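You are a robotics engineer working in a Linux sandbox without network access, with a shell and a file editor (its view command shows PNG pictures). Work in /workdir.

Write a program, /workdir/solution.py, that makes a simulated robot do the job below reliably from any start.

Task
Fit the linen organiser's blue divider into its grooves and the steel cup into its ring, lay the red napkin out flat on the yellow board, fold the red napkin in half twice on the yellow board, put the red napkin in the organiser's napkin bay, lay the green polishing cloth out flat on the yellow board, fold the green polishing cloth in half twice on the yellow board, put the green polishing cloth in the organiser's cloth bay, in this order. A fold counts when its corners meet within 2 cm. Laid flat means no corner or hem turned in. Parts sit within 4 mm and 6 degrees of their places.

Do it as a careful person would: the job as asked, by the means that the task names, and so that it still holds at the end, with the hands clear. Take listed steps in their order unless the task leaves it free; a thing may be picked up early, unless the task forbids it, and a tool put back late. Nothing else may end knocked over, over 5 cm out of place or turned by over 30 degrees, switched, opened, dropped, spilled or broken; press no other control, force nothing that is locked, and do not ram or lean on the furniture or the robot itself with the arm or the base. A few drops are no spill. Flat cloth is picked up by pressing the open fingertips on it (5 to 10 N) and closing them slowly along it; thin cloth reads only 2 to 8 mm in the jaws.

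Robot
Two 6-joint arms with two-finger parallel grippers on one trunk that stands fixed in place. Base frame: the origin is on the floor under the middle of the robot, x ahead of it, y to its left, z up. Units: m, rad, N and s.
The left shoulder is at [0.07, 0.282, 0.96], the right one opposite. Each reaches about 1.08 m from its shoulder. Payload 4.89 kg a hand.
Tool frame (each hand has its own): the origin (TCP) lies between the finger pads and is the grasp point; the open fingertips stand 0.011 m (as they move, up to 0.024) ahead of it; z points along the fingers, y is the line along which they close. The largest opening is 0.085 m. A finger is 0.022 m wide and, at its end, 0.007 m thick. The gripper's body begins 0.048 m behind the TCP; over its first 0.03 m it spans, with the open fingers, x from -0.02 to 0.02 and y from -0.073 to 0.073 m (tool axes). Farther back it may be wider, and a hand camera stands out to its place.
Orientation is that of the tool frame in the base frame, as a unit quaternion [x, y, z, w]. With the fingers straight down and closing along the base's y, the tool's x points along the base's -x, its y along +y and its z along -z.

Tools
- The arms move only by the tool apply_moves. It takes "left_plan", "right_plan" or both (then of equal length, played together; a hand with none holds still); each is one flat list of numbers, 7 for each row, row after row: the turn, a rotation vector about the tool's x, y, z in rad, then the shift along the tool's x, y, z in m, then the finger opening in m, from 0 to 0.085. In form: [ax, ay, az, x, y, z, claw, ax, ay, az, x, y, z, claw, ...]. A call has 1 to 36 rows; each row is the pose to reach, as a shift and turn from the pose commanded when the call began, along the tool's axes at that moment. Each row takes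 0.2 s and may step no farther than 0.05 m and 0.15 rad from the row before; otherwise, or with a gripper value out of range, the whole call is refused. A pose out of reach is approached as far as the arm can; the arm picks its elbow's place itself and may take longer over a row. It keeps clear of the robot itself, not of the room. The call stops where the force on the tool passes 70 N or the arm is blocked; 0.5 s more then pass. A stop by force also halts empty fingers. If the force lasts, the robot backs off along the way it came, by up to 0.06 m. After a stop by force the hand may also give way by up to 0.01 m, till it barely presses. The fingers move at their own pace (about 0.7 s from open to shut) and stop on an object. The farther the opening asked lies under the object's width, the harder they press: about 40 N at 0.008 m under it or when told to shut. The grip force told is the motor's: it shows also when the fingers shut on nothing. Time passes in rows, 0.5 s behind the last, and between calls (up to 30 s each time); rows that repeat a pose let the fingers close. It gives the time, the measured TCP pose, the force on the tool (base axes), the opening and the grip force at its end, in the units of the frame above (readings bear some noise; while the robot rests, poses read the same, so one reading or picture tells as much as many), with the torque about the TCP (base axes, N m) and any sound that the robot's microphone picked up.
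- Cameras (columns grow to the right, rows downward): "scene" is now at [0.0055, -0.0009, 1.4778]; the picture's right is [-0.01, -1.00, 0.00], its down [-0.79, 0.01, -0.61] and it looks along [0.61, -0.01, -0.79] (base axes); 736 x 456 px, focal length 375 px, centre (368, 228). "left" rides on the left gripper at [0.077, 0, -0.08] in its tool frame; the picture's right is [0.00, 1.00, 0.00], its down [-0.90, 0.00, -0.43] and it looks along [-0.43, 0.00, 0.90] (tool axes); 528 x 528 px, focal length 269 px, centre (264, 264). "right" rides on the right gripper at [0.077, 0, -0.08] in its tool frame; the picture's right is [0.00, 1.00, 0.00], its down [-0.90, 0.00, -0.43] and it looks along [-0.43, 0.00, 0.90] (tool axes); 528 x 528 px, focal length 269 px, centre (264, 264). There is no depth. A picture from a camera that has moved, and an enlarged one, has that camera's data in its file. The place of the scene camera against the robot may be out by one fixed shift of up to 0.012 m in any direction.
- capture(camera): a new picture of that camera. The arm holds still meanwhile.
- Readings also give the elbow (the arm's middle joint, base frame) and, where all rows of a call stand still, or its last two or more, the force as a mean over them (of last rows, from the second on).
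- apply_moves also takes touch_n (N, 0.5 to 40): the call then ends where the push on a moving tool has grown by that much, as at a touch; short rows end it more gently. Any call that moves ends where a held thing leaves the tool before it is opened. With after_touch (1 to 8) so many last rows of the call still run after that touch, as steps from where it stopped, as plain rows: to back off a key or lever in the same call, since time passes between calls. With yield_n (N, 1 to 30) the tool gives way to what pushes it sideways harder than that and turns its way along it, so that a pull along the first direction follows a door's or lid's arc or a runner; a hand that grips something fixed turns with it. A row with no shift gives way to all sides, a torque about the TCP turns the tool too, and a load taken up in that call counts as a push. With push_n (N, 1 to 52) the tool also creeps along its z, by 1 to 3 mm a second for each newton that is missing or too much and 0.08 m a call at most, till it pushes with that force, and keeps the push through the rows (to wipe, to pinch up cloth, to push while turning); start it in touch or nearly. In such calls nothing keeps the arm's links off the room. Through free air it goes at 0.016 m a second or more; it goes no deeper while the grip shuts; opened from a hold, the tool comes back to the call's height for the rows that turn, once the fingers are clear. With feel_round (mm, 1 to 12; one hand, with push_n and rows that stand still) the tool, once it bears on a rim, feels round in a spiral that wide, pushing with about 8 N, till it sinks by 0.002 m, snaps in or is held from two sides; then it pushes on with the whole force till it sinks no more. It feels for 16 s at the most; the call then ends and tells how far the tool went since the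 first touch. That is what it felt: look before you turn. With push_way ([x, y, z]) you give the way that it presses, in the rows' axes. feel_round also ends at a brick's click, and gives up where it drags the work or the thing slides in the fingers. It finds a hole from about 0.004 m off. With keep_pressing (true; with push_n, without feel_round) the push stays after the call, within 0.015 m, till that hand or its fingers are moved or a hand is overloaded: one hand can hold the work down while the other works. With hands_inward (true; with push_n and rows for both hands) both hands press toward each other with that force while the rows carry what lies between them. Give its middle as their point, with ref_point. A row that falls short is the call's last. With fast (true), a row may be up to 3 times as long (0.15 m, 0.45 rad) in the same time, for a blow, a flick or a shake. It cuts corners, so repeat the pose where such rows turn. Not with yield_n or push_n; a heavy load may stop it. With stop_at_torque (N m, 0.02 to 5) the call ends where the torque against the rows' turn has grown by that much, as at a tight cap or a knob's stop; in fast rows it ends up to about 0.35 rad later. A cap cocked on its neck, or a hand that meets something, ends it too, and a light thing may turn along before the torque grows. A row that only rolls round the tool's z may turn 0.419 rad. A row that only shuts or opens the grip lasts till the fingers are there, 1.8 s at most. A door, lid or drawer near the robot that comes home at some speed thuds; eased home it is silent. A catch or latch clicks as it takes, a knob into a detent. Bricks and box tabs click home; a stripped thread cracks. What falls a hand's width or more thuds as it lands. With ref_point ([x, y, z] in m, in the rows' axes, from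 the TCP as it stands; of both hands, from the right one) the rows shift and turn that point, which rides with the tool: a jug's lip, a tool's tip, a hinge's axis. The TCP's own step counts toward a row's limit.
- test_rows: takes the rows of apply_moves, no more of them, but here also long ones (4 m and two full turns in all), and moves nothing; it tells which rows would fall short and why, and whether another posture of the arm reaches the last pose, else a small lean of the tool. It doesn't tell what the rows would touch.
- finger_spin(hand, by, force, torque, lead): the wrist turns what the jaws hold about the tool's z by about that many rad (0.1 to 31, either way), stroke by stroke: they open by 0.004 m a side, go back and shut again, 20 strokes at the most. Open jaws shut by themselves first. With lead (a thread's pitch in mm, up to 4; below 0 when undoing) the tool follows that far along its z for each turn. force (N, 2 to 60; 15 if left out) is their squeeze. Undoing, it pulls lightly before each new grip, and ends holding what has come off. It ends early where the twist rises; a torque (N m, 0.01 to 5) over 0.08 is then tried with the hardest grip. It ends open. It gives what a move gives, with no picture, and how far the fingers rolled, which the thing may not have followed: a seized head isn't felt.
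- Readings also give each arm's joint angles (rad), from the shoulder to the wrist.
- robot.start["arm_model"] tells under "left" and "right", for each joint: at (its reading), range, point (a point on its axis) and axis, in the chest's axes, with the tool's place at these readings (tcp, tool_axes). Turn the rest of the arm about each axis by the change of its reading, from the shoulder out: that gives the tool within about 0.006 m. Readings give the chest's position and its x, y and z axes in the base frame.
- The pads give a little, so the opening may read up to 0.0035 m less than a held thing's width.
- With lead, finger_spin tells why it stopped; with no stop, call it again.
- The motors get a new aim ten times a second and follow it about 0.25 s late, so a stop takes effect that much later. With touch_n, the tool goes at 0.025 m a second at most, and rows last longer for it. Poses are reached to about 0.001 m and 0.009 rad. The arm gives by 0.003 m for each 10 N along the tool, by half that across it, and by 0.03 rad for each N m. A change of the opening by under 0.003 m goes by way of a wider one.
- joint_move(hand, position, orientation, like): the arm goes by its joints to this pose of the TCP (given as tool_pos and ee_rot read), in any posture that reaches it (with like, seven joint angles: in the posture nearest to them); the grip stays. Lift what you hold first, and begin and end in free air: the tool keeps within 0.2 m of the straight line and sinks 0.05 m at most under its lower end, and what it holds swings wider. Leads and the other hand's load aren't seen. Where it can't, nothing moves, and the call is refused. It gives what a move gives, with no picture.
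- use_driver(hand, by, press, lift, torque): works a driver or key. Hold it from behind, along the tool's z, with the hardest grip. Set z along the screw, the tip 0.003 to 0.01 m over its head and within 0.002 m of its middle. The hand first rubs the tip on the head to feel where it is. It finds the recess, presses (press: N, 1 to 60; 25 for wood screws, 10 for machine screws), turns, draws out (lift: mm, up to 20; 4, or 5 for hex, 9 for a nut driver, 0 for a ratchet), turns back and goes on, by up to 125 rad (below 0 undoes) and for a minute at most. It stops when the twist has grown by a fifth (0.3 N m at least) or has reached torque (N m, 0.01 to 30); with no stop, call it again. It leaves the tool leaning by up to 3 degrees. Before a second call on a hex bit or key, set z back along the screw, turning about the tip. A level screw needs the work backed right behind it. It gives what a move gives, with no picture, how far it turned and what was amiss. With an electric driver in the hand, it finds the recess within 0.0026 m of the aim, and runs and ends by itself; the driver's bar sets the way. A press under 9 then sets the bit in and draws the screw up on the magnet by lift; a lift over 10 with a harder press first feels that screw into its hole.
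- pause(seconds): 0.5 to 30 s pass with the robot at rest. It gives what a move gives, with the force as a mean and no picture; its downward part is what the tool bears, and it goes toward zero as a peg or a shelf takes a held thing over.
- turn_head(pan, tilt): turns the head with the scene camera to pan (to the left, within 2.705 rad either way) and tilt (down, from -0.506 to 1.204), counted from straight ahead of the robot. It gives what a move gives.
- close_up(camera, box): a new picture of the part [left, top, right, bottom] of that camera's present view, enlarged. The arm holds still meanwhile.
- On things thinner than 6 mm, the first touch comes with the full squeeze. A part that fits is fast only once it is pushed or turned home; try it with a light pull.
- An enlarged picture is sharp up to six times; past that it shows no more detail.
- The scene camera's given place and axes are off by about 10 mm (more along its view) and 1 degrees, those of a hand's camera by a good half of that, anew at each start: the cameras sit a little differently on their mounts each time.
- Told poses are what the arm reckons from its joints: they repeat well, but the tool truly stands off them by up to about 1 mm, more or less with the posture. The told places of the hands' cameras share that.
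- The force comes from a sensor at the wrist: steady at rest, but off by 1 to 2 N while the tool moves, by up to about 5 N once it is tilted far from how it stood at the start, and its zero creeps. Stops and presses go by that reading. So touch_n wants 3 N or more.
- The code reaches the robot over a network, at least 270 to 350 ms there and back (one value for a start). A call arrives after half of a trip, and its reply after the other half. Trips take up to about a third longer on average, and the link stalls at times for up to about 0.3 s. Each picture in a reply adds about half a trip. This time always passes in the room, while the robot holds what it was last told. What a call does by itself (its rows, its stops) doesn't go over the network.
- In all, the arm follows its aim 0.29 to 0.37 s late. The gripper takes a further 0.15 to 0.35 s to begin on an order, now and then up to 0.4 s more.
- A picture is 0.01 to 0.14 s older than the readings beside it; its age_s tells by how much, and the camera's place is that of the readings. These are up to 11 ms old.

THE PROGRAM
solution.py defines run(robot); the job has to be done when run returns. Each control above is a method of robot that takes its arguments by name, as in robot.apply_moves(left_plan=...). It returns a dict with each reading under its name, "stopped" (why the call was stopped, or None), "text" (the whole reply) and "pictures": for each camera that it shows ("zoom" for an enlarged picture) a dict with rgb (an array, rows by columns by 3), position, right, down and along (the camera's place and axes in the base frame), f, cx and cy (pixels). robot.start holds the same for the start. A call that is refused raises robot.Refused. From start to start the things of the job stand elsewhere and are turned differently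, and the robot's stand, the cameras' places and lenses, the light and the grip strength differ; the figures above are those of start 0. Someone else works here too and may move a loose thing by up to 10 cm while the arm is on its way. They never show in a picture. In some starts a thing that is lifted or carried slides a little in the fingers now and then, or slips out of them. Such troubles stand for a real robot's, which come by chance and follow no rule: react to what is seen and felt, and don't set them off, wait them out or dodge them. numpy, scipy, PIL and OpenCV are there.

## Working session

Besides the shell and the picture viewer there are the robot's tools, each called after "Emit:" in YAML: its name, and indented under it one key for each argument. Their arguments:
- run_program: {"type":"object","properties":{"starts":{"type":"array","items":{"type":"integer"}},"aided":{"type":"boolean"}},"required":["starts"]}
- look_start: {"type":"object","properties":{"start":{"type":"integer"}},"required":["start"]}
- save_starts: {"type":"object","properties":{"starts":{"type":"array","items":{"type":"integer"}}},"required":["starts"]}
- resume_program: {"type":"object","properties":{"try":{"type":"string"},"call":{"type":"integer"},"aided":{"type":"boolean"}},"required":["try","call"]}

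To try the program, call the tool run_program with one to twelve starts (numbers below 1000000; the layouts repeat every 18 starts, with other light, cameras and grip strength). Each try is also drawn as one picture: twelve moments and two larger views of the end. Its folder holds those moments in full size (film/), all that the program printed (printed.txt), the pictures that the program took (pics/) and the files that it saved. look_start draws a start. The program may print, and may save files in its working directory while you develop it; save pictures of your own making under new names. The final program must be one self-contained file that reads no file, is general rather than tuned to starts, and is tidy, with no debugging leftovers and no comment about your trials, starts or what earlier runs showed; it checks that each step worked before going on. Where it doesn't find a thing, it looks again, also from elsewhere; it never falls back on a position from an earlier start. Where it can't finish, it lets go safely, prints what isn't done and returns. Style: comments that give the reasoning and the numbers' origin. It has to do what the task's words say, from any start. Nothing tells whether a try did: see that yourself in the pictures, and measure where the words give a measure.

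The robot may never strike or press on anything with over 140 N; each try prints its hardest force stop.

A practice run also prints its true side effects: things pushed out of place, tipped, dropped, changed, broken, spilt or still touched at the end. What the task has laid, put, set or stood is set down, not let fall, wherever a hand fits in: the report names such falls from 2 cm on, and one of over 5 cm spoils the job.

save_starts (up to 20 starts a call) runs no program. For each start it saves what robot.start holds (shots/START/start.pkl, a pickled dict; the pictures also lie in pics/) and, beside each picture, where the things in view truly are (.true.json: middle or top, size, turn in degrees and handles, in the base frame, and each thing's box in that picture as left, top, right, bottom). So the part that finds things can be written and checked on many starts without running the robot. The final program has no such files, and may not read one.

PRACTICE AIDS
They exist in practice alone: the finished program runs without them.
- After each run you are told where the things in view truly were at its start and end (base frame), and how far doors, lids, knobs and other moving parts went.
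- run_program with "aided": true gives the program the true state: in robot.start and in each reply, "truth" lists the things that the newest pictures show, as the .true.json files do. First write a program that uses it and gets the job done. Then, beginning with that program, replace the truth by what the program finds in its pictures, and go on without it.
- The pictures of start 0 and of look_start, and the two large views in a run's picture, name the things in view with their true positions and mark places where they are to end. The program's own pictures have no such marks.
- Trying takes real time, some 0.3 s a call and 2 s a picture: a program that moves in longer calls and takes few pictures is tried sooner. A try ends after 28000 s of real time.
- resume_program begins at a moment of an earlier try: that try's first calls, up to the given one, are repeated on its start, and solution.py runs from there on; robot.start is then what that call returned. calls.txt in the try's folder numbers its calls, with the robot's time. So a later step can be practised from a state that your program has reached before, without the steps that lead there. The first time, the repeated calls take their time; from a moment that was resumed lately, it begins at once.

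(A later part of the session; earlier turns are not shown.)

```bash
cd /workdir; cat dev/src/a_head.py dev/src/b_motion.py dev/src/c_vision.py
```

```text
"""Stock the linen organiser: fit the divider and the cup, then fold and stow both cloths.

All places are in the board frame. Its origin is the middle of the yellow board's top, u points to
the organiser, v runs from the napkin bay to the cloth bay, and z is up. A hand's pose is the point
where its shut fingertips meet, with the tool's axes as the columns of a matrix.
"""
from functools import partial

import cv2
import numpy as np
from scipy.spatial.transform import Rotation

U, V, UP = np.eye(3)
LEFT, RIGHT = 'left', 'right'
HANDS = (LEFT, RIGHT)

# The things' own measures (m).
BOARD = np.array([.152, .147])      # half sizes
TABLE = -.004                       # the board is 4 mm thick
LABEL = np.array([.060, .022])      # half sizes of the label on each bay's floor
DIVIDER = np.array([.0825, .0025, .0275])   # half sizes
DIVIDER_FOOT = .002                 # its lower edge while it stands in its rest
CUP_RADIUS, CUP_HEIGHT = .025, .070
CLOTHS = {'red': .25, 'green': .26}         # both are squares
# The organiser, measured from the middle between its grooves.
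FLOOR, WALL, RING_TOP = .001, .031, .024
LABELS = {'red': -.090 * V, 'green': .090 * V}
BAYS = {'red': -.087 * V, 'green': .087 * V}
RING = np.array([-.1172, .1440, 0])

# The gripper (m).
OPEN = .085
FINGER = .007                       # a finger's thickness at its end
TIP = .024                          # the shut fingertips, ahead of the TCP
CAMERA = np.array([.077, 0, -.080 - TIP])   # the hand camera, from the shut fingertips
WRIST = .266                        # the wrist, behind the shut fingertips


class Unfinished(Exception):
    """A step could not be done, in spite of its retries."""


def unit(v):
    return np.asarray(v, float) / np.linalg.norm(v)


def flat(p):
    return np.array([p[0], p[1], 0.])


def spin(axis, angle):
    return Rotation.from_rotvec(unit(axis) * angle).as_matrix()


def bearing(v):
    return float(np.arctan2(v[1], v[0]))


def wrap(angle, period=2 * np.pi):
    return (angle + period / 2) % period - period / 2


def heading(way, lean=0.):
    """Tool axes with the fingers down, closing across `way`, and the camera looking along it.

    A positive lean swings the fingers toward `way`.
    """
    x = -unit(flat(way))
    return np.column_stack([x, np.cross(-UP, x), -UP]) @ spin(-V, lean)


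def ground(point):
    """The height of what lies under a point: the board or the table."""
    return 0. if (np.abs(point[:2]) < BOARD).all() else TABLE


def fit(residuals, guess, spread, gates):
    """Gauss-Newton fit that trusts `guess` within `spread` and ignores residuals over each gate."""
    guess, spread = np.array(guess, float), np.array(spread, float)
    x = guess.copy()
    for gate in gates:
        r = residuals(x)
        slopes = np.column_stack([(residuals(x + step * 1e-3) - r) * 1e3 for step in np.diag(spread)])
        weights = np.clip(1 - (r / gate) ** 2, 0, 1) ** 2 / gate ** 2
        x = x - spread * np.linalg.solve(slopes.T @ (slopes * weights[:, None]) + np.eye(len(x)),
                                         slopes.T @ (weights * r) + (x - guess) / spread)
    return x


# ---------------------------------------------------------------- moving

class Arm:
    """One arm's kinematics in the base frame, from the model that the robot gives at the start."""

    def __init__(self, model, chest, chest_axes):
        live = [i for i, axis in enumerate(model['axis']) if np.any(axis)]
        self.rest = np.array(model['at'])[live]
        self.limits = np.array(model['range'])[live]
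        self.points = np.array(model['point'])[live] @ chest_axes + chest
        self.axes = np.array([unit(model['axis'][i]) for i in live]) @ chest_axes
        self.tcp = np.array(model['tcp']) @ chest_axes + chest
        self.tool = (np.array(model['tool_axes']) @ chest_axes).T

    def forward(self, angles):
        R, shift, points, axes = np.eye(3), np.zeros(3), [], []
        turns = Rotation.from_rotvec(self.axes * (angles - self.rest)[:, None]).as_matrix()
        for turn, point, axis in zip(turns, self.points, self.axes):
            points.append(R @ point + shift)
            axes.append(R @ axis)
            shift = shift + R @ (point - turn @ point)
            R = R @ turn
        return R @ self.tcp + shift, R @ self.tool, np.array(points), np.array(axes)

    def reaches(self, tcp, R):
        """Whether the pose has a posture with the elbow still bent and no joint at its stop."""
        angles = self.rest.copy()
        for _ in range(30):
            at, turned, points, axes = self.forward(angles)
            error = np.r_[tcp - at, Rotation.from_matrix(R @ turned.T).as_rotvec() * .3]
            if np.linalg.norm(error) < 3e-4:
                angles[5] = wrap(angles[5])
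                slack = min((angles - self.limits[:, 0]).min(), (self.limits[:, 1] - angles).min())
                return angles[2] > .25 and slack > .05
            J = np.c_[np.cross(axes, at - points), axes * .3].T
            step = J.T @ np.linalg.solve(J @ J.T + 1e-4 * np.eye(6), error)
            angles += step * min(1, .5 / np.abs(step).max())
            angles[2] = max(angles[2], .02)
        return False


class Hands:
    """Both arms, moved in the board frame. A goal is (point, axes, opening); None keeps a part."""

    PARKS = {LEFT: (np.array([-.40, .10, .19]), heading(U)), RIGHT: (np.array([.08, -.30, .19]), heading(V))}
    CLEAR = .10     # fingertips this high pass over everything on the work table

    def __init__(self, robot):
        self.robot = robot
        self.last = dict(robot.start)
        self.origin, self.axes = np.zeros(3), np.eye(3)
        self.offset = {hand: np.zeros(3) for hand in HANDS}     # where a tool truly stands, from its reading
        chest = np.array(self.last['chest position']), np.array(self.last['chest axes'])
        self.arms = {hand: Arm(self.last['arm_model'][hand], *chest) for hand in HANDS}
        self.claw = {hand: min(OPEN, self.gap(hand)) for hand in HANDS}

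    def call(self, control, **arguments):
        reply = getattr(self.robot, control)(**arguments)
        self.last.update(reply)
        return reply

    def local(self, point):
        return (np.array(point) - self.origin) @ self.axes

    def rot(self, hand):
        return self.axes.T @ Rotation.from_quat(self.last[hand + '_ee_rot']).as_matrix()

    def pos(self, hand):
        return self.local(self.last[hand + '_tool_pos']) + self.offset[hand] + self.rot(hand)[:, 2] * TIP

    def gap(self, hand):
        return self.last[hand + '_finger_gap']

    def holds(self, hand):
        """Shut on nothing, the fingers read 0; one layer of cloth reads 1.5 mm."""
        return self.claw[hand] == 0 and self.gap(hand) > .0005

    def force(self, hand):
        return np.array(self.last[hand + '_ft_force']) @ self.axes

    def reaches(self, hand, point, R):
        return self.arms[hand].reaches(self.origin + self.axes @ (point - R[:, 2] * TIP), self.axes @ R)

    def outward(self, hand, point):
        """The level way from the arm's first joint to the point."""
        return flat(point - self.local(self.arms[hand].points[0]))

    def down(self, hand):
        """Straight down, in the hand's axes."""
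        return [float(x) for x in -self.rot(hand)[2]]

    def play(self, paths, **options):
        """Run each hand's list of goals as rows. Returns why it stopped early, or None."""
        count = max(map(len, paths.values()))
        for first in range(0, count, 36):
            plans = {}
            for hand, path in paths.items():
                if first and np.linalg.norm(path[min(first, len(path)) - 1][0] - self.pos(hand)) > .03:
                    return 'out of reach'
                R0 = self.rot(hand)
                tcp = self.pos(hand) - R0[:, 2] * TIP
                rows = []
                for point, R, claw in (path + path[-1:] * (count - len(path)))[first:first + 36]:
                    rows += [*Rotation.from_matrix(R0.T @ R).as_rotvec(), *(point - R[:, 2] * TIP - tcp) @ R0, claw]
                    self.claw[hand] = claw
                plans[hand + '_plan'] = [float(x) for x in rows]
            stopped = self.call('apply_moves', **plans, **options)['stopped']
            if stopped:
                return stopped
        return None

    def split(self, hand, point, R):
        """The tool's axes as a heading angle and a tilt vector.

        The wrist cannot roll through the heading that faces the arm's own base, so the angle is
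        counted from the opposite one. The wrist stands 0.127 m beside the plane of the arm.
        """
        hinge = np.cross(-UP, R[:, 2])
        sine = np.linalg.norm(hinge)
        tilt = hinge / max(sine, 1e-9) * np.arctan2(sine, -R[2, 2])
        way = -(Rotation.from_rotvec(-tilt).as_matrix() @ R)[:, 0]
        out = self.outward(hand, point - R[:, 2] * WRIST)
        middle = bearing(out) + (1 if hand == LEFT else -1) * np.arcsin(.127 / np.linalg.norm(out))
        return np.r_[middle + wrap(bearing(way) - middle), tilt]

    def go(self, goals, step=.04, turn=.13, hold=0, **options):
        """Move the hands together along straight lines through their goals, then hold for some rows."""
        goals = {hand: goal if isinstance(goal, list) else [goal] for hand, goal in goals.items()}
        paths = {hand: [(self.pos(hand), self.rot(hand), self.claw[hand])] for hand in goals}
        for leg in range(max(map(len, goals.values()))):
            legs, rows = {}, 1
            for hand, goal in goals.items():
                a = paths[hand][-1]
                b = [old if new is None else new for old, new in zip(a, goal[min(leg, len(goal) - 1)])]
                start = self.split(hand, *a[:2])
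                change = self.split(hand, *b[:2]) - start
                angle = np.linalg.norm(change)
                rows = max(rows, (np.linalg.norm(b[0] - a[0]) + TIP * angle) / step, angle / turn)
                legs[hand] = a[0], b[0] - a[0], start, change, b[2]
            rows = int(np.ceil(rows))
            for hand, (point, shift, start, change, claw) in legs.items():
                for part in np.arange(1, rows + 1) / rows:
                    angle, *tilt = start + change * part
                    R = Rotation.from_rotvec(tilt).as_matrix() @ heading([np.cos(angle), np.sin(angle)])
                    paths[hand].append((point + shift * part, R, claw))
        return self.play({hand: path[1:] + path[-1:] * hold for hand, path in paths.items()}, **options)

    def travel(self, goals, hold=1):
        """Go up, across and down to each hand's goal."""
        def raised(point):
            return flat(point) + UP * max(point[2], self.CLEAR)
        stopped = self.go({hand: [(raised(self.pos(hand)), None, None), (raised(point), R, claw), (point, R, claw)]
                           for hand, (point, R, claw) in goals.items()}, step=.045, hold=hold)
        if stopped and 'left the tool' not in stopped:
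            raise Unfinished('an arm was stopped on its way: ' + stopped)

    def park(self, *hands):
        away = [hand for hand in hands if np.linalg.norm(self.pos(hand) - self.PARKS[hand][0]) > .02]
        if away:
            self.travel({hand: (*self.PARKS[hand], OPEN) for hand in away}, hold=0)

    def grip(self, claw, *hands):
        self.claw.update({hand: claw for hand in hands})
        self.call('apply_moves', **{hand + '_plan': [0.] * 6 + [float(claw)] for hand in hands})

    def press(self, hand, force, rows, **options):
        """Creep straight down until the hand pushes with this force."""
        return self.play({hand: [(self.pos(hand), self.rot(hand), self.claw[hand])] * rows},
                         push_n=force, push_way=self.down(hand), **options)


# ---------------------------------------------------------------- seeing

# Hue range (degrees) and least saturation; wide enough for the cameras' colour casts.
# The blue limit leaves out the pale blue of the next table.
COLOURS = {'yellow': (40, 72, .24), 'red': (-20, 16, .42), 'green': (110, 180, .20), 'blue': (190, 235, .34)}


def disc(radius):
    return cv2.getStructuringElement(cv2.MORPH_ELLIPSE, (2 * radius + 1,) * 2)


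def blobs(mask):
    """The outer contours in a mask, largest first."""
    found = cv2.findContours(mask.astype(np.uint8), cv2.RETR_EXTERNAL, cv2.CHAIN_APPROX_NONE)[0]
    return sorted((contour[:, 0] for contour in found), key=cv2.contourArea, reverse=True)


def rectangle(points):
    """Middle, angle of the long side and (long, short) sizes of the least rectangle round the points."""
    middle, size, angle = cv2.minAreaRect(np.float32(points)[:, :2] * 1000)
    angle = np.radians(angle) + (np.pi / 2 if size[1] > size[0] else 0)
    return flat(middle) / 1000, wrap(angle, np.pi), np.sort(size)[::-1] / 1000


class View:
    """A picture with its camera, which `locate` sets in the board frame."""

    def __init__(self, camera, picture):
        self.camera, self.rgb, self.f = camera, picture['rgb'], picture['f']
        self.centre = np.array([picture['cx'], picture['cy']]) - .5
        self.told = np.array(picture['position']), np.column_stack([picture[k] for k in ('right', 'down', 'along')])
        self.outlines = {}

    def locate(self, origin, axes, mount):
        """`mount` is how the camera truly sits against its told place: a shift and a turn."""
        place, R = self.told
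        self.place = (place + R @ mount[:3] - origin) @ axes
        self.R = axes.T @ R @ Rotation.from_rotvec(mount[3:]).as_matrix()
        return self

    def pixels(self, points):
        seen = (points - self.place) @ self.R
        return self.centre + self.f * seen[..., :2] / np.maximum(seen[..., 2:], 1e-3)

    def cast(self, pixels, z):
        """Where the pixels' rays meet the level plane at this height."""
        rays = np.c_[(pixels - self.centre) / self.f, np.ones(len(pixels))] @ self.R.T
        return self.place + rays * ((z - self.place[2]) / np.minimum(rays[:, 2:], -1e-3))

    def plan(self, image, z, middle, half, step):
        """The image as seen straight down on a level plane; columns follow u and rows follow v."""
        u, v = np.meshgrid(*(m + np.arange(-half, half + step / 2, step) for m in middle[:2]))
        where = self.pixels(np.dstack([u, v, np.full_like(u, z)])).astype(np.float32)
        return cv2.remap(np.float32(image), where[..., 0], where[..., 1], cv2.INTER_LINEAR)

    def mask(self, colour):
        low, high, least = COLOURS[colour]
        smooth = cv2.GaussianBlur(np.float32(self.rgb) / 255, (0, 0), .8)
        hue, saturation, value = np.moveaxis(cv2.cvtColor(smooth, cv2.COLOR_RGB2HSV), -1, 0)
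        return ((hue - low) % 360 < high - low) & (saturation > least) & (value > .15)

    def outline(self, colour):
        """Points where the colour falls to half its strength, to a quarter of a pixel."""
        if colour not in self.outlines:
            r, g, b = np.moveaxis(cv2.GaussianBlur(np.float32(self.rgb), (0, 0), .7), -1, 0)
            strength = {'yellow': g - b, 'red': r - g, 'green': g - r}[colour]
            inner = cv2.erode(np.float32(self.mask(colour)), disc(1))
            level = cv2.blur(strength * inner, (21, 21)) / np.maximum(cv2.blur(inner, (21, 21)), 1e-3)
            share = cv2.resize(np.where(level > 5, strength / np.maximum(level, 5), 0), None, fx=4, fy=4)
            edges = [(edge[::16] - 1.5) / 4 for edge in blobs(share > .5) if cv2.contourArea(edge) > 2000]
            self.outlines[colour] = self.within(np.vstack(edges + [np.zeros((0, 2))]))
        return self.outlines[colour]

    def within(self, pixels):
        return pixels[((pixels > 3) & (pixels < np.array(self.rgb.shape[1::-1]) - 4)).all(1)]

    def outside(self, colour, z, middle, yaw, half):
        """The colour's outline on a plane, and how many pixels it lies outside a rectangle there."""
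        points = self.cast(self.outline(colour), z)
        beyond = (np.abs(((points - middle) @ spin(UP, yaw))[:, :2]) - half).max(1)
        return points, beyond * self.f / np.linalg.norm(points - self.place, axis=1)

    def board_errors(self):
        """The cloths hide the board's -u edge, so that one is left out."""
        points, errors = self.outside('yellow', 0, 0, 0, BOARD)
        return np.where(points[:, 0] > -.09, errors, 1e3)

    def label_errors(self, organiser):
        middle, yaw = flat(organiser), organiser[2]
        return np.concatenate([self.outside(colour, FLOOR, middle + spin(UP, yaw) @ place, yaw, LABEL)[1]
                               for colour, place in LABELS.items()])

    def organiser_guess(self):
        """The organiser's (u, v, yaw) from a patch of the size of one of its labels, or None."""
        for colour, place in LABELS.items():
            for edge in blobs(cv2.morphologyEx(np.uint8(self.mask(colour)), cv2.MORPH_CLOSE, disc(2)))[:8]:
                middle, yaw, size = rectangle(self.cast(edge, FLOOR))
                if np.abs(size / LABEL / 2 - 1).max() < .17 and middle[0] > BOARD[0] and abs(yaw) < .7:
                    return np.r_[(middle - spin(UP, yaw) @ place)[:2], yaw]
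        return None

    def divider_errors(self, edge, middle, R):
        """How many pixels each edge point lies outside the outline of a divider in this pose."""
        signs = np.array([(a, b, c) for a in (-1, 1) for b in (-1, 1) for c in (-1, 1)])
        corners = self.pixels(middle + (signs * DIVIDER) @ R.T)
        hull = corners[cv2.convexHull(np.float32(corners), returnPoints=False)[:, 0]]
        sides = np.roll(hull, -1, 0) - hull
        normals = sides[:, ::-1] * [1, -1] / np.linalg.norm(sides, axis=1)[:, None]
        return (edge @ normals.T - (hull * normals).sum(1)).max(1)

    def divider_edge(self):
        pieces = [edge for edge in blobs(self.mask('blue')) if len(edge) > 60]
        return self.within(np.vstack(pieces + [np.zeros((0, 2))]))[::2]

    def upright_divider(self, foot):
        """The (u, v, yaw) of the divider, standing with its lower edge at this height, or None."""
        edge, best = self.divider_edge(), (0, None)

        def errors(x):
            return self.divider_errors(edge, flat(x) + UP * (foot + DIVIDER[2]), spin(UP, x[2]))
        for piece in blobs(self.mask('blue'))[:3]:
            top = self.cast(piece, foot + 2 * DIVIDER[2])
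            middle, yaw, size = rectangle(top)
            if not .09 < size[0] < .22:
                continue
            # Cast on the plane of the top edge, the side face falls toward the camera.
            away = spin(UP, yaw) @ V
            away *= np.sign(away @ (middle - self.place))
            middle = middle + away * (size[1] / 2 - DIVIDER[1])
            pose = fit(errors, [*middle[:2], yaw], [.03, .03, .2], (30, 20, 12, 8, 5, 3, 3, 3))
            best = max(best, ((np.abs(errors(pose)) < 2).sum() * 2 / len(piece), pose), key=lambda b: b[0])
        # The face that the yellow board lights may not show as blue, and then half the outline fits.
        return best[1] if best[0] > .33 else None

    def divider_ends(self, pose, foot):
        """Where the divider's top edge ends, along its length from `pose`; nan for an end out of view."""
        turn, along = spin(UP, pose[2]), np.arange(-.11, .11, .0002)
        line = flat(pose) + UP * (foot + 2 * DIVIDER[2]) + np.outer(along, turn @ U)
        where = np.float32([self.pixels(line + turn @ V * side) for side in (-.001, 0, .001)])
        blue = cv2.remap(np.float32(self.rgb[..., 2]) - self.rgb[..., 0], where[..., 0], where[..., 1],
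                         cv2.INTER_LINEAR, borderValue=np.nan).mean(0)
        ends = []
        for order in (slice(None), slice(None, None, -1)):
            strength = np.nan_to_num(blue[order])
            near = np.argmax(strength > 45)
            # Half way between the ground and the edge's own blue, 2 to 5 mm inside.
            level = (strength[near + 10:near + 25].mean() + strength[max(near - 20, 0)]) / 2 if near < 600 else np.inf
            first = np.argmax(strength > level)
            ends.append(along[order][first] if first > 10 and np.isfinite(blue[order][first - 10]) else np.nan)
        return np.array(ends)

    def cloth(self, colour, low=(-.5, -.4), high=(.17, .4), least=7000):
        """The outline of the largest piece of this cloth between two places, or None."""
        def above(mask):
            return np.uint8(self.plan(mask, .002, (0, 0), .5, .001) > .5)
        places = np.dstack(np.meshgrid(*[np.arange(-500, 501) / 1000] * 2))
        piece = above(self.mask(colour)) & ((places > low) & (places < high)).all(2)
        piece = cv2.morphologyEx(cv2.morphologyEx(piece, cv2.MORPH_OPEN, disc(1)), cv2.MORPH_CLOSE, disc(9))
        # The green cloth has a pale border, 10 mm wide. On the board, a hem ends where the yellow begins.
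        piece = cv2.dilate(piece, np.ones((21, 21) if colour == 'green' else (1, 1)))
        piece |= cv2.dilate(piece, disc(5)) & (np.abs(places) < BOARD - .003).all(2)
        piece &= ~above(np.any([self.mask(other) for other in COLOURS if other != colour], 0))
        edges = blobs(cv2.morphologyEx(piece, cv2.MORPH_OPEN, disc(1)))
        if edges and cv2.contourArea(edges[0]) > least:
            return np.c_[edges[0] / 1000 - .5, np.zeros(len(edges[0]))]
        return None

    def rim_scores(self, z, middle, half, step):
        """For each place in a square, the share of a circle of the cup's size that shows as an edge."""
        margin = int(round(CUP_RADIUS / step)) + 4
        image = cv2.GaussianBlur(self.plan(np.sqrt(self.rgb / 255), z, middle, half + margin * step, step), (0, 0), .8)
        gu, gv = (cv2.Sobel(image, cv2.CV_32F, *order, scale=1 / 8) for order in ((1, 0), (0, 1)))
        # Edge directions as doubled angles: the steel is lighter than its ground here, darker there.
        cosine, sine, power = (gu * gu - gv * gv).sum(2), (2 * gu * gv).sum(2), (gu * gu + gv * gv).sum(2)
        power += (12 * step) ** 2 * 3
        u, v = np.meshgrid(*[np.arange(-margin, margin + 1) * step] * 2)
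        ring = np.exp(-((np.hypot(u, v) - CUP_RADIUS + .0005) / .0012) ** 2)
        angle = 2 * np.arctan2(v, u)
        scores = sum(cv2.filter2D(part / power, -1, np.float32(ring * wave(angle) / ring.sum()))
                     for part, wave in ((cosine, np.cos), (sine, np.sin)))
        return scores[margin:-margin, margin:-margin]


def cup_rim(views, z, middle, half, step=.001):
    """The best place for the cup's rim at this height in a square, and its score from 0 to 1."""
    scores = np.mean([view.rim_scores(z, middle, half, step) for view in views], 0)
    row, column = np.unravel_index(scores.argmax(), scores.shape)
    return flat(middle) + flat(np.array([column, row]) * step - half), scores.max()
```

```bash
cd /workdir; cat dev/src/d_eyes.py dev/src/e_parts.py
```

```text
class Eyes:
    """Takes pictures, and finds the board frame and how the hand cameras sit on their mounts."""

    # Camera place, heading and lean of the survey. Opposite headings tell a camera's own shift
    # from the board's, and the spread of places tells its roll from the board's turn.
    SURVEY = {
        RIGHT: [((.17, -.10, .27), V, 0), ((.26, -.07, .20), V, 0), ((.25, 0, .27), -U, 0), ((.12, .02, .20), U, 0),
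                ((.03, 0, .27), U, 0), ((-.06, .04, .24), V, .2)],
        LEFT: [((-.08, -.03, .22), V, 0), ((-.10, 0, .27), U, 0), ((-.03, .18, .27), -V, 0), ((.15, .05, .21), -U, -.35),
               ((-.12, .15, .22), U, 0), ((-.30, .02, .30), U, 0)]}

    OVER_BAYS = (.25, .02, .27), -U, -.2

    def __init__(self, hands):
        self.hands = hands
        self.mounts = {camera: np.zeros(6) for camera in (LEFT, RIGHT, 'scene')}
        self.organiser = None       # (u, v, yaw)
        self.edge = None            # the v of the table's front edge

    def placed(self, view):
        hands = self.hands
        origin = hands.origin - hands.axes @ hands.offset.get(view.camera, np.zeros(3))
        return view.locate(origin, hands.axes, self.mounts[view.camera])

    def snap(self, camera):
        return self.placed(View(camera, self.hands.call('capture', camera=camera)['pictures'][camera]))

    def look(self, hand, place, way, lean=0.):
        """Bring a hand's camera to this place and take a picture."""
        R = heading(way, lean)
        self.hands.travel({hand: (np.array(place) - R @ CAMERA, R, OPEN)})
        return self.snap(hand)

    def in_organiser(self, place):
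        return flat(self.organiser) + spin(UP, self.organiser[2]) @ place

    def sight_board(self):
        """A first board frame from the head camera, good to some 3 cm. The labels tell which way is u."""
        hands, view = self.hands, self.snap('scene')
        heights = np.arange(.55, .95, .002)
        for edge in blobs(view.mask('yellow'))[:2]:
            # The board's known size tells its height.
            view.locate(np.zeros(3), np.eye(3), np.zeros(6))
            z = min(heights, key=lambda z: abs(rectangle(view.cast(edge, z))[2].sum() - 2 * BOARD.sum()))
            middle, yaw, size = rectangle(view.cast(edge, z))
            for quarter in range(4 if np.abs(size - 2 * BOARD).max() < .02 else 0):
                origin, axes = middle + UP * z, spin(UP, yaw + quarter * np.pi / 2)
                self.organiser = view.locate(origin, axes, np.zeros(6)).organiser_guess()
                if self.organiser is not None:
                    hands.origin, hands.axes = origin, axes
                    return True
        return False

    def find_board(self):
        hands = self.hands
        if self.sight_board():
            return
        # The hands may hide the labels: take them up and aside, then look round.
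        hands.go({hand: [(flat(hands.pos(hand)) + UP * 1.08, None, None), (np.array([.5, side, 1.08]), None, None)]
                  for hand, side in ((LEFT, .42), (RIGHT, -.5))})
        for pan, tilt in ((0, .9), (-.3, .8), (.3, .8), (-.8, .8), (.8, .8), (0, .6)):
            hands.call('turn_head', pan=pan, tilt=tilt)
            if self.sight_board():
                return
        raise Unfinished('the yellow board and the organiser were not found')

    def touch_board(self):
        """No picture from above tells the board's height from the camera's, so feel it."""
        hands = self.hands
        hands.travel({RIGHT: (np.array([.03, -.04, .07]), heading(V), 0.)})
        for _ in range(3):
            if hands.go({RIGHT: (hands.pos(RIGHT) - UP * .05, None, None)}, step=.005, touch_n=4):
                hands.press(RIGHT, 4, 5)
                hands.origin = hands.origin + UP * hands.pos(RIGHT)[2]
                return
        raise Unfinished('the board was not felt where it was seen')

    def touch_edge(self):
        """Feel for the table's front edge with the shut fingertips, from the open side."""
        hands, R = self.hands, spin(U, 1.) @ heading(U)
        hands.travel({RIGHT: (np.array([.12, -BOARD[1] - .07, TABLE - .016]), R, 0.)})
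        if not hands.go({RIGHT: (hands.pos(RIGHT) + V * .07, None, None)}, step=.004, touch_n=4):
            raise Unfinished("the table's edge was not felt before the board")
        # What touches is the upper finger's outer edge.
        self.edge = hands.pos(RIGHT)[1] + FINGER * np.cos(1.)
        hands.go({RIGHT: (hands.pos(RIGHT) - V * .02, None, None)})

    def calibrate(self, views):
        """Fit the board frame, the organiser and both camera mounts to the edges in these pictures."""
        hands = self.hands
        origin, axes = hands.origin, hands.axes

        def errors(x, labels):
            hands.origin, hands.axes = origin + axes @ flat(x), axes @ spin(UP, x[2])
            self.organiser, self.mounts[LEFT], self.mounts[RIGHT] = x[3:6], x[6:12], x[12:18]
            hands.offset[LEFT] = flat(x[20:])       # the arms may differ by 2 mm; the right one sets the frame
            # Two numbers are how far each camera's blur moves an edge, in pixels.
            return np.concatenate([
                np.r_[self.placed(view).board_errors(), view.label_errors(self.organiser) if labels else []]
                - x[18 + (view.camera == RIGHT)] for view in views])
        spread = [.03, .03, .05] * 2 + [.005, .005, .01, .008, .008, .008] * 2 + [.3, .3, .002, .002]
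        # The frame comes first, or the mounts would take up its error. The labels come last: they are
        # narrower than the first frame may be off.
        x = np.zeros(len(spread))
        x[:3] = fit(lambda frame: errors(np.r_[frame, x[3:]], False), x[:3], spread[:3], (60, 60, 50, 40, 30, 30, 25, 25))
        x = fit(lambda x: errors(x, False), x, spread, (25, 25, 20, 20, 15, 12, 8, 5))
        errors(x, False)
        guesses = [guess for guess in (view.organiser_guess() for view in views) if guess is not None]
        if not guesses:
            return False
        x[3:6] = np.median(guesses, 0)
        x = fit(lambda x: errors(x, True), x, spread, (10, 8, 5, 3, 2, 2, 1.5, 1.5))
        misfit = np.abs(errors(x, True))
        # With a right fit, most points that lie near an edge lie on it.
        return (misfit < 1).sum() > max(120 * len(views), .7 * (misfit < 4).sum())

    def survey(self):
        hands = self.hands
        self.find_board()
        hands.park(*HANDS)
        self.touch_board()
        for _ in range(2):
            views = []
            for hand, stations in self.SURVEY.items():
                views += [self.look(hand, *station) for station in stations]
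                hands.park(hand)
            if self.calibrate(views):
                return self.touch_edge()
        raise Unfinished('the pictures of the board and the organiser do not agree')

    def read_labels(self, views):
        """The organiser's (u, v, yaw) as these pictures show it, or None. A cloth may cover one label."""
        guesses = [guess for guess in (view.organiser_guess() for view in views) if guess is not None]
        if not guesses:
            return None
        return fit(lambda x: np.concatenate([view.label_errors(x) for view in views]),
                   np.median(guesses, 0), [.02, .02, .1], (12, 8, 5, 3, 2, 2))

    def find_organiser(self):
        """The organiser is loose, so look anew where it is. Returns the pictures."""
        self.hands.park(LEFT)
        for stations in ((((.17, -.10, .27), V), ((.12, .02, .20), U), self.OVER_BAYS), (((.12, -.05, .36), U),)):
            views = [self.look(RIGHT, *station) for station in stations]
            organiser = self.read_labels(views)
            if organiser is not None:
                self.organiser = organiser
                return views
        raise Unfinished('the organiser was not found')

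# ---------------------------------------------------------------- the divider and the cup

class Parts:
    """Fits the two rigid parts. Each has about 1 mm of play in its place."""

    BITE = .027     # how far the fingertips reach down past a part's top; the cup allows 0.028
    HOVER = .055    # the fingertips' height over the grasp, for the last look

    def __init__(self, hands, eyes):
        self.hands, self.eyes = hands, eyes

    def take(self, hand, point, R, least, most):
        """Come down on a part and close on it. False if it is not there with the right width."""
        hands, claw = self.hands, self.hands.claw[hand]
        hands.go({hand: (point + UP * (self.BITE + .012), R, None)}, hold=1)
        hands.go({hand: (point, R, None)}, step=.005, hold=1, touch_n=6)
        if np.linalg.norm(hands.pos(hand) - point) < .003:
            hands.grip(0, hand)
            if least < hands.gap(hand) < most:
                return True
            hands.grip(claw, hand)
        hands.go({hand: (point + UP * self.HOVER, R, None)})
        return False

    def insert(self, hand, seat, R, depth):
        """Lower the held part into a pocket this deep, till the hand is at `seat`. True if it got there.

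        The organiser is loose and the divider turns in the fingers under 2 N at one end. So the part
        goes only 2 mm in at first, and is led round on the rim till the force is gone.
        """
        hands = self.hands
        for _ in range(2):      # the second move takes out what the first one missed
            hands.go({hand: (seat + UP * (depth + .003), R, None)}, step=.01, hold=3)
        free, before = hands.force(hand)[2], UP * .005
        for offset in [np.zeros(3)] + [spin(UP, turn * np.pi / 4) @ U * radius
                                       for radius in (.0012, .0024) for turn in range(8)]:
            if hands.go({hand: (hands.pos(hand) + offset - before, None, None)}, step=.002, hold=4):
                return False
            before = offset
            if hands.force(hand)[2] - free < .7:
                hands.go({hand: (hands.pos(hand) - UP * (depth + .002), None, None)}, step=.004, touch_n=6)
                hands.press(hand, 10, 6)
                return hands.gap(hand) > .001 and hands.pos(hand)[2] - seat[2] < .004
        return False

    def let_go(self, hand, claw):
        hands = self.hands
        hands.go({hand: (hands.pos(hand) + UP * .003, None, None)})
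        hands.grip(claw, hand)
        hands.go({hand: (hands.pos(hand) + UP * self.HOVER, None, None)}, step=.02, hold=1)

    def put_back(self, hand, point, R, claw):
        """Stand a part where it was taken from, to take it anew."""
        hands = self.hands
        hands.go({hand: [(flat(hands.pos(hand)) + UP * (point[2] + .045), None, None), (point + UP * .045, R, None),
                         (point + UP * .025, R, None)]}, step=.025, hold=2)
        hands.go({hand: (point - UP * .004, R, None)}, step=.004, touch_n=8)
        self.let_go(hand, claw)

    # The divider is held by its faces, with the camera on the side away from the robot: there the
    # camera rises as the hand leans out to reach the grooves.

    def divider_grasp(self, pose, offset, lean):
        turn = spin(UP, pose[2])
        height = DIVIDER_FOOT + 2 * DIVIDER[2] - self.BITE
        return flat(pose) + turn @ U * offset + UP * height, turn @ heading(-U, -lean)

    def divider_hold(self, pose):
        """The hand, and the most central and upright hold, that reaches both the divider and its grooves."""
        for lean, offset in ((0, 0), (.2, -.01), (.35, -.02), (.5, -.03), (.65, -.05), (.8, -.05)):
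            for hand in (RIGHT, LEFT):
                holds = [self.divider_grasp(place, offset, lean) for place in (pose, self.eyes.organiser)]
                if all(self.hands.reaches(hand, point + UP * rise, R) for point, R in holds for rise in (0, self.HOVER)):
                    return hand, offset, lean
        raise Unfinished('no hand reaches both the divider and its grooves')

    def find_divider(self):
        for hand, place, way in ((LEFT, (-.05, .14, .26), U), (RIGHT, (.15, -.05, .30), V), (LEFT, (-.2, .05, .33), U)):
            self.hands.park(*set(HANDS) - {hand})
            pose = self.eyes.look(hand, place, way).upright_divider(DIVIDER_FOOT)
            if pose is not None:
                return pose
        raise Unfinished('the divider was not found standing')

    def seat_divider(self, hand, offset, lean):
        """Carry the divider over its grooves, a little above the walls, and lower it in. True if it went in."""
        hands, eyes, rise = self.hands, self.eyes, UP * (WALL + .008)
        height = hands.pos(hand)[2] + FLOOR - DIVIDER_FOOT
        hands.go({hand: (hands.pos(hand) + rise, None, None)}, step=.025)
        for _ in range(3):
            seat, R = self.divider_grasp(eyes.organiser, offset, lean)
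            seat[2] = height
            hands.go({hand: (seat + rise, R, None)}, step=.025, hold=2)
            seen = eyes.read_labels([eyes.snap(hand)])
            if seen is None or not hands.holds(hand):
                return False
            if np.abs((seen - eyes.organiser) / [.004, .004, .03]).max() < 1:
                return self.insert(hand, seat, R, WALL - FLOOR)
            eyes.organiser = seen       # it has been moved
        return False

    def divider_seated(self, hand):
        """Whether the divider's top edge runs between the labels and ends where it should."""
        view = self.eyes.snap(hand)
        seen = self.eyes.read_labels([view])
        return seen is not None and abs(view.divider_ends(seen, FLOOR)[1] - DIVIDER[0]) < .004

    def fit_divider(self):
        hands, eyes = self.hands, self.eyes
        pose = None
        for _ in range(8):
            pose = self.find_divider() if pose is None else pose
            hand, offset, lean = self.divider_hold(pose)
            hands.park(*set(HANDS) - {hand})
            point, R = self.divider_grasp(pose, offset, lean)
            hands.travel({hand: (point + UP * self.HOVER, R, .06)})
            view = eyes.snap(hand)
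            aim, pose = pose, view.upright_divider(DIVIDER_FOOT)
            if pose is None or np.linalg.norm((pose - aim)[:2]) > .01:
                continue
            ends = view.divider_ends(pose, DIVIDER_FOOT)
            if abs(ends[1] - ends[0] - 2 * DIVIDER[0]) < .005:
                pose += spin(UP, pose[2]) @ U * ends.mean()
            point, R = self.divider_grasp(pose, offset, lean)
            if not self.take(hand, point, R, .001, .008):
                continue
            point, R = hands.pos(hand), hands.rot(hand)
            if self.seat_divider(hand, (point - flat(pose)) @ spin(UP, pose[2]) @ U, lean):
                self.let_go(hand, .04)
                if self.divider_seated(hand):
                    return
            elif hands.holds(hand):
                self.put_back(hand, point, R, .06)
            eyes.find_organiser()
            pose = None
        raise Unfinished('the divider would not go into its grooves')

    # The cup is held across, with the hand leaning straight away from its arm's base if need be.

    def cup_grasp(self, hand, place, foot, lean):
        return flat(place) + UP * (foot + CUP_HEIGHT - self.BITE), heading(self.hands.outward(hand, place), lean)

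    def cup_hold(self, place):
        for lean in (0, .15, .3, .45, .6):
            for hand in HANDS:
                holds = [self.cup_grasp(hand, at, TABLE, lean) for at in (place, self.eyes.in_organiser(RING))]
                if all(self.hands.reaches(hand, point + UP * rise, R) for point, R in holds for rise in (0, self.HOVER)):
                    return hand, lean
        raise Unfinished('no hand reaches both the cup and its ring')

    def find_cup(self):
        """Where the cup stands, and whether the green hem is at its wall.

        Only the cup's rim is a circle of its size in the same place from two sides.
        """
        for hand, middle, half in ((LEFT, (-.11, .17), .14), (LEFT, (-.1, .05), .25), (RIGHT, (.18, .05), .18)):
            self.hands.park(*set(HANDS) - {hand})
            views = [self.eyes.look(hand, (middle[0] - .06, middle[1] + side, .16 + half), U) for side in (-.05, .03)]
            place, score = cup_rim(views, TABLE + CUP_HEIGHT, middle, half)
            if score > .5:
                cloth = views[1].cloth('green')
                return place, cloth is not None and np.linalg.norm(cloth - place, axis=1).min() < CUP_RADIUS + .008
        raise Unfinished('the cup was not found standing')

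    def take_cup(self, hand, place, R):
        """Aim anew from right above the cup and take it. Returns the grasp point, or None."""
        hands, height = self.hands, ground(place) + CUP_HEIGHT
        hands.park(*set(HANDS) - {hand})
        hands.travel({hand: (place + UP * (height - self.BITE + self.HOVER), R, OPEN)})
        place, score = cup_rim([self.eyes.snap(hand)], height, place, .012, .0004)
        point = place + UP * (height - self.BITE)
        return point if score > .45 and self.take(hand, point, R, .044, .054) else None

    def free_cup(self, place):
        """A hem that is caught on the cup would come along with it, but it slides off over the rim.

        So tip the cup toward the cloth, hold the cloth down, draw the cup away and stand it on the board.
        """
        hands = self.hands
        lean = next((lean for lean in (.5, .4, .3) if hands.reaches(LEFT, place + UP * .1, heading(-U, lean))), .2)
        R, tilt = heading(-U, lean), lean + .9      # past a lean of 0.9 the forearm nears the table
        point = self.take_cup(LEFT, place, R)
        if point is None:
            return
        edge = flat(point) - U * CUP_RADIUS + UP * TABLE
        turns = [(part, spin(-V, tilt * part)) for part in np.linspace(0, 1, 15)]
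        arc = [(edge + UP * .003 + np.array([.04, 0, .012]) * part + turn @ (point - edge), turn @ R, 0.)
               for part, turn in turns]
        if not hands.play({LEFT: arc}):
            pin, pinning = place + np.array([-.06, -.11, TABLE]), heading(V, .6)
            hands.travel({RIGHT: (pin + np.array([0, -.06, .1]), pinning, .02)}, hold=0)
            hands.go({RIGHT: [(pin + UP * height, None, None) for height in (.025, .015, .008)]}, hold=1)
            hands.press(RIGHT, 8, 6)
            hands.go({LEFT: [(hands.pos(LEFT) + U * x + UP * .012, None, None) for x in (.04, .125)]}, step=.005, touch_n=8)
            hands.go({RIGHT: (pin + np.array([0, -.06, .1]), None, None)}, step=.025)
            hands.park(RIGHT)
        if hands.gap(LEFT) > .04:
            spot = np.array([-.07, .04, CUP_HEIGHT - self.BITE])
            hands.go({LEFT: [(flat(hands.pos(LEFT)) * [1, 0, 0] + spot * [0, 1, 1] + UP * .015, None, None),
                             (spot + UP * .012, R, None)]}, step=.015, hold=1)
            hands.go({LEFT: (spot - UP * .003, None, None)}, step=.004, touch_n=5)
        self.let_go(LEFT, OPEN)

    def fit_cup(self):
        hands, eyes = self.hands, self.eyes
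        for _ in range(8):
            place, caught = self.find_cup()
            if caught:
                self.free_cup(place)
                continue
            eyes.find_organiser()
            hand, lean = self.cup_hold(place)
            R = self.cup_grasp(hand, place, TABLE, lean)[1]
            point = self.take_cup(hand, place, R)
            if point is None:
                continue
            seat, turned = self.cup_grasp(hand, eyes.in_organiser(RING), FLOOR, lean)
            hands.go({hand: [(flat(point) + UP * (seat[2] + .031), None, None), (seat + UP * .031, turned, None)]},
                     step=.02, hold=1)
            if hands.gap(hand) < .04:
                hands.grip(OPEN, hand)
            elif self.insert(hand, seat, turned, RING_TOP - FLOOR):
                self.let_go(hand, OPEN)
                place, score = cup_rim([eyes.snap(hand)], FLOOR + CUP_HEIGHT, seat, .012, .0004)
                eyes.find_organiser()
                if score > .45 and np.linalg.norm(place - eyes.in_organiser(RING)) < .005:
                    return
            else:
                self.put_back(hand, point, R, OPEN)
        raise Unfinished('the cup would not go into its ring')
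```

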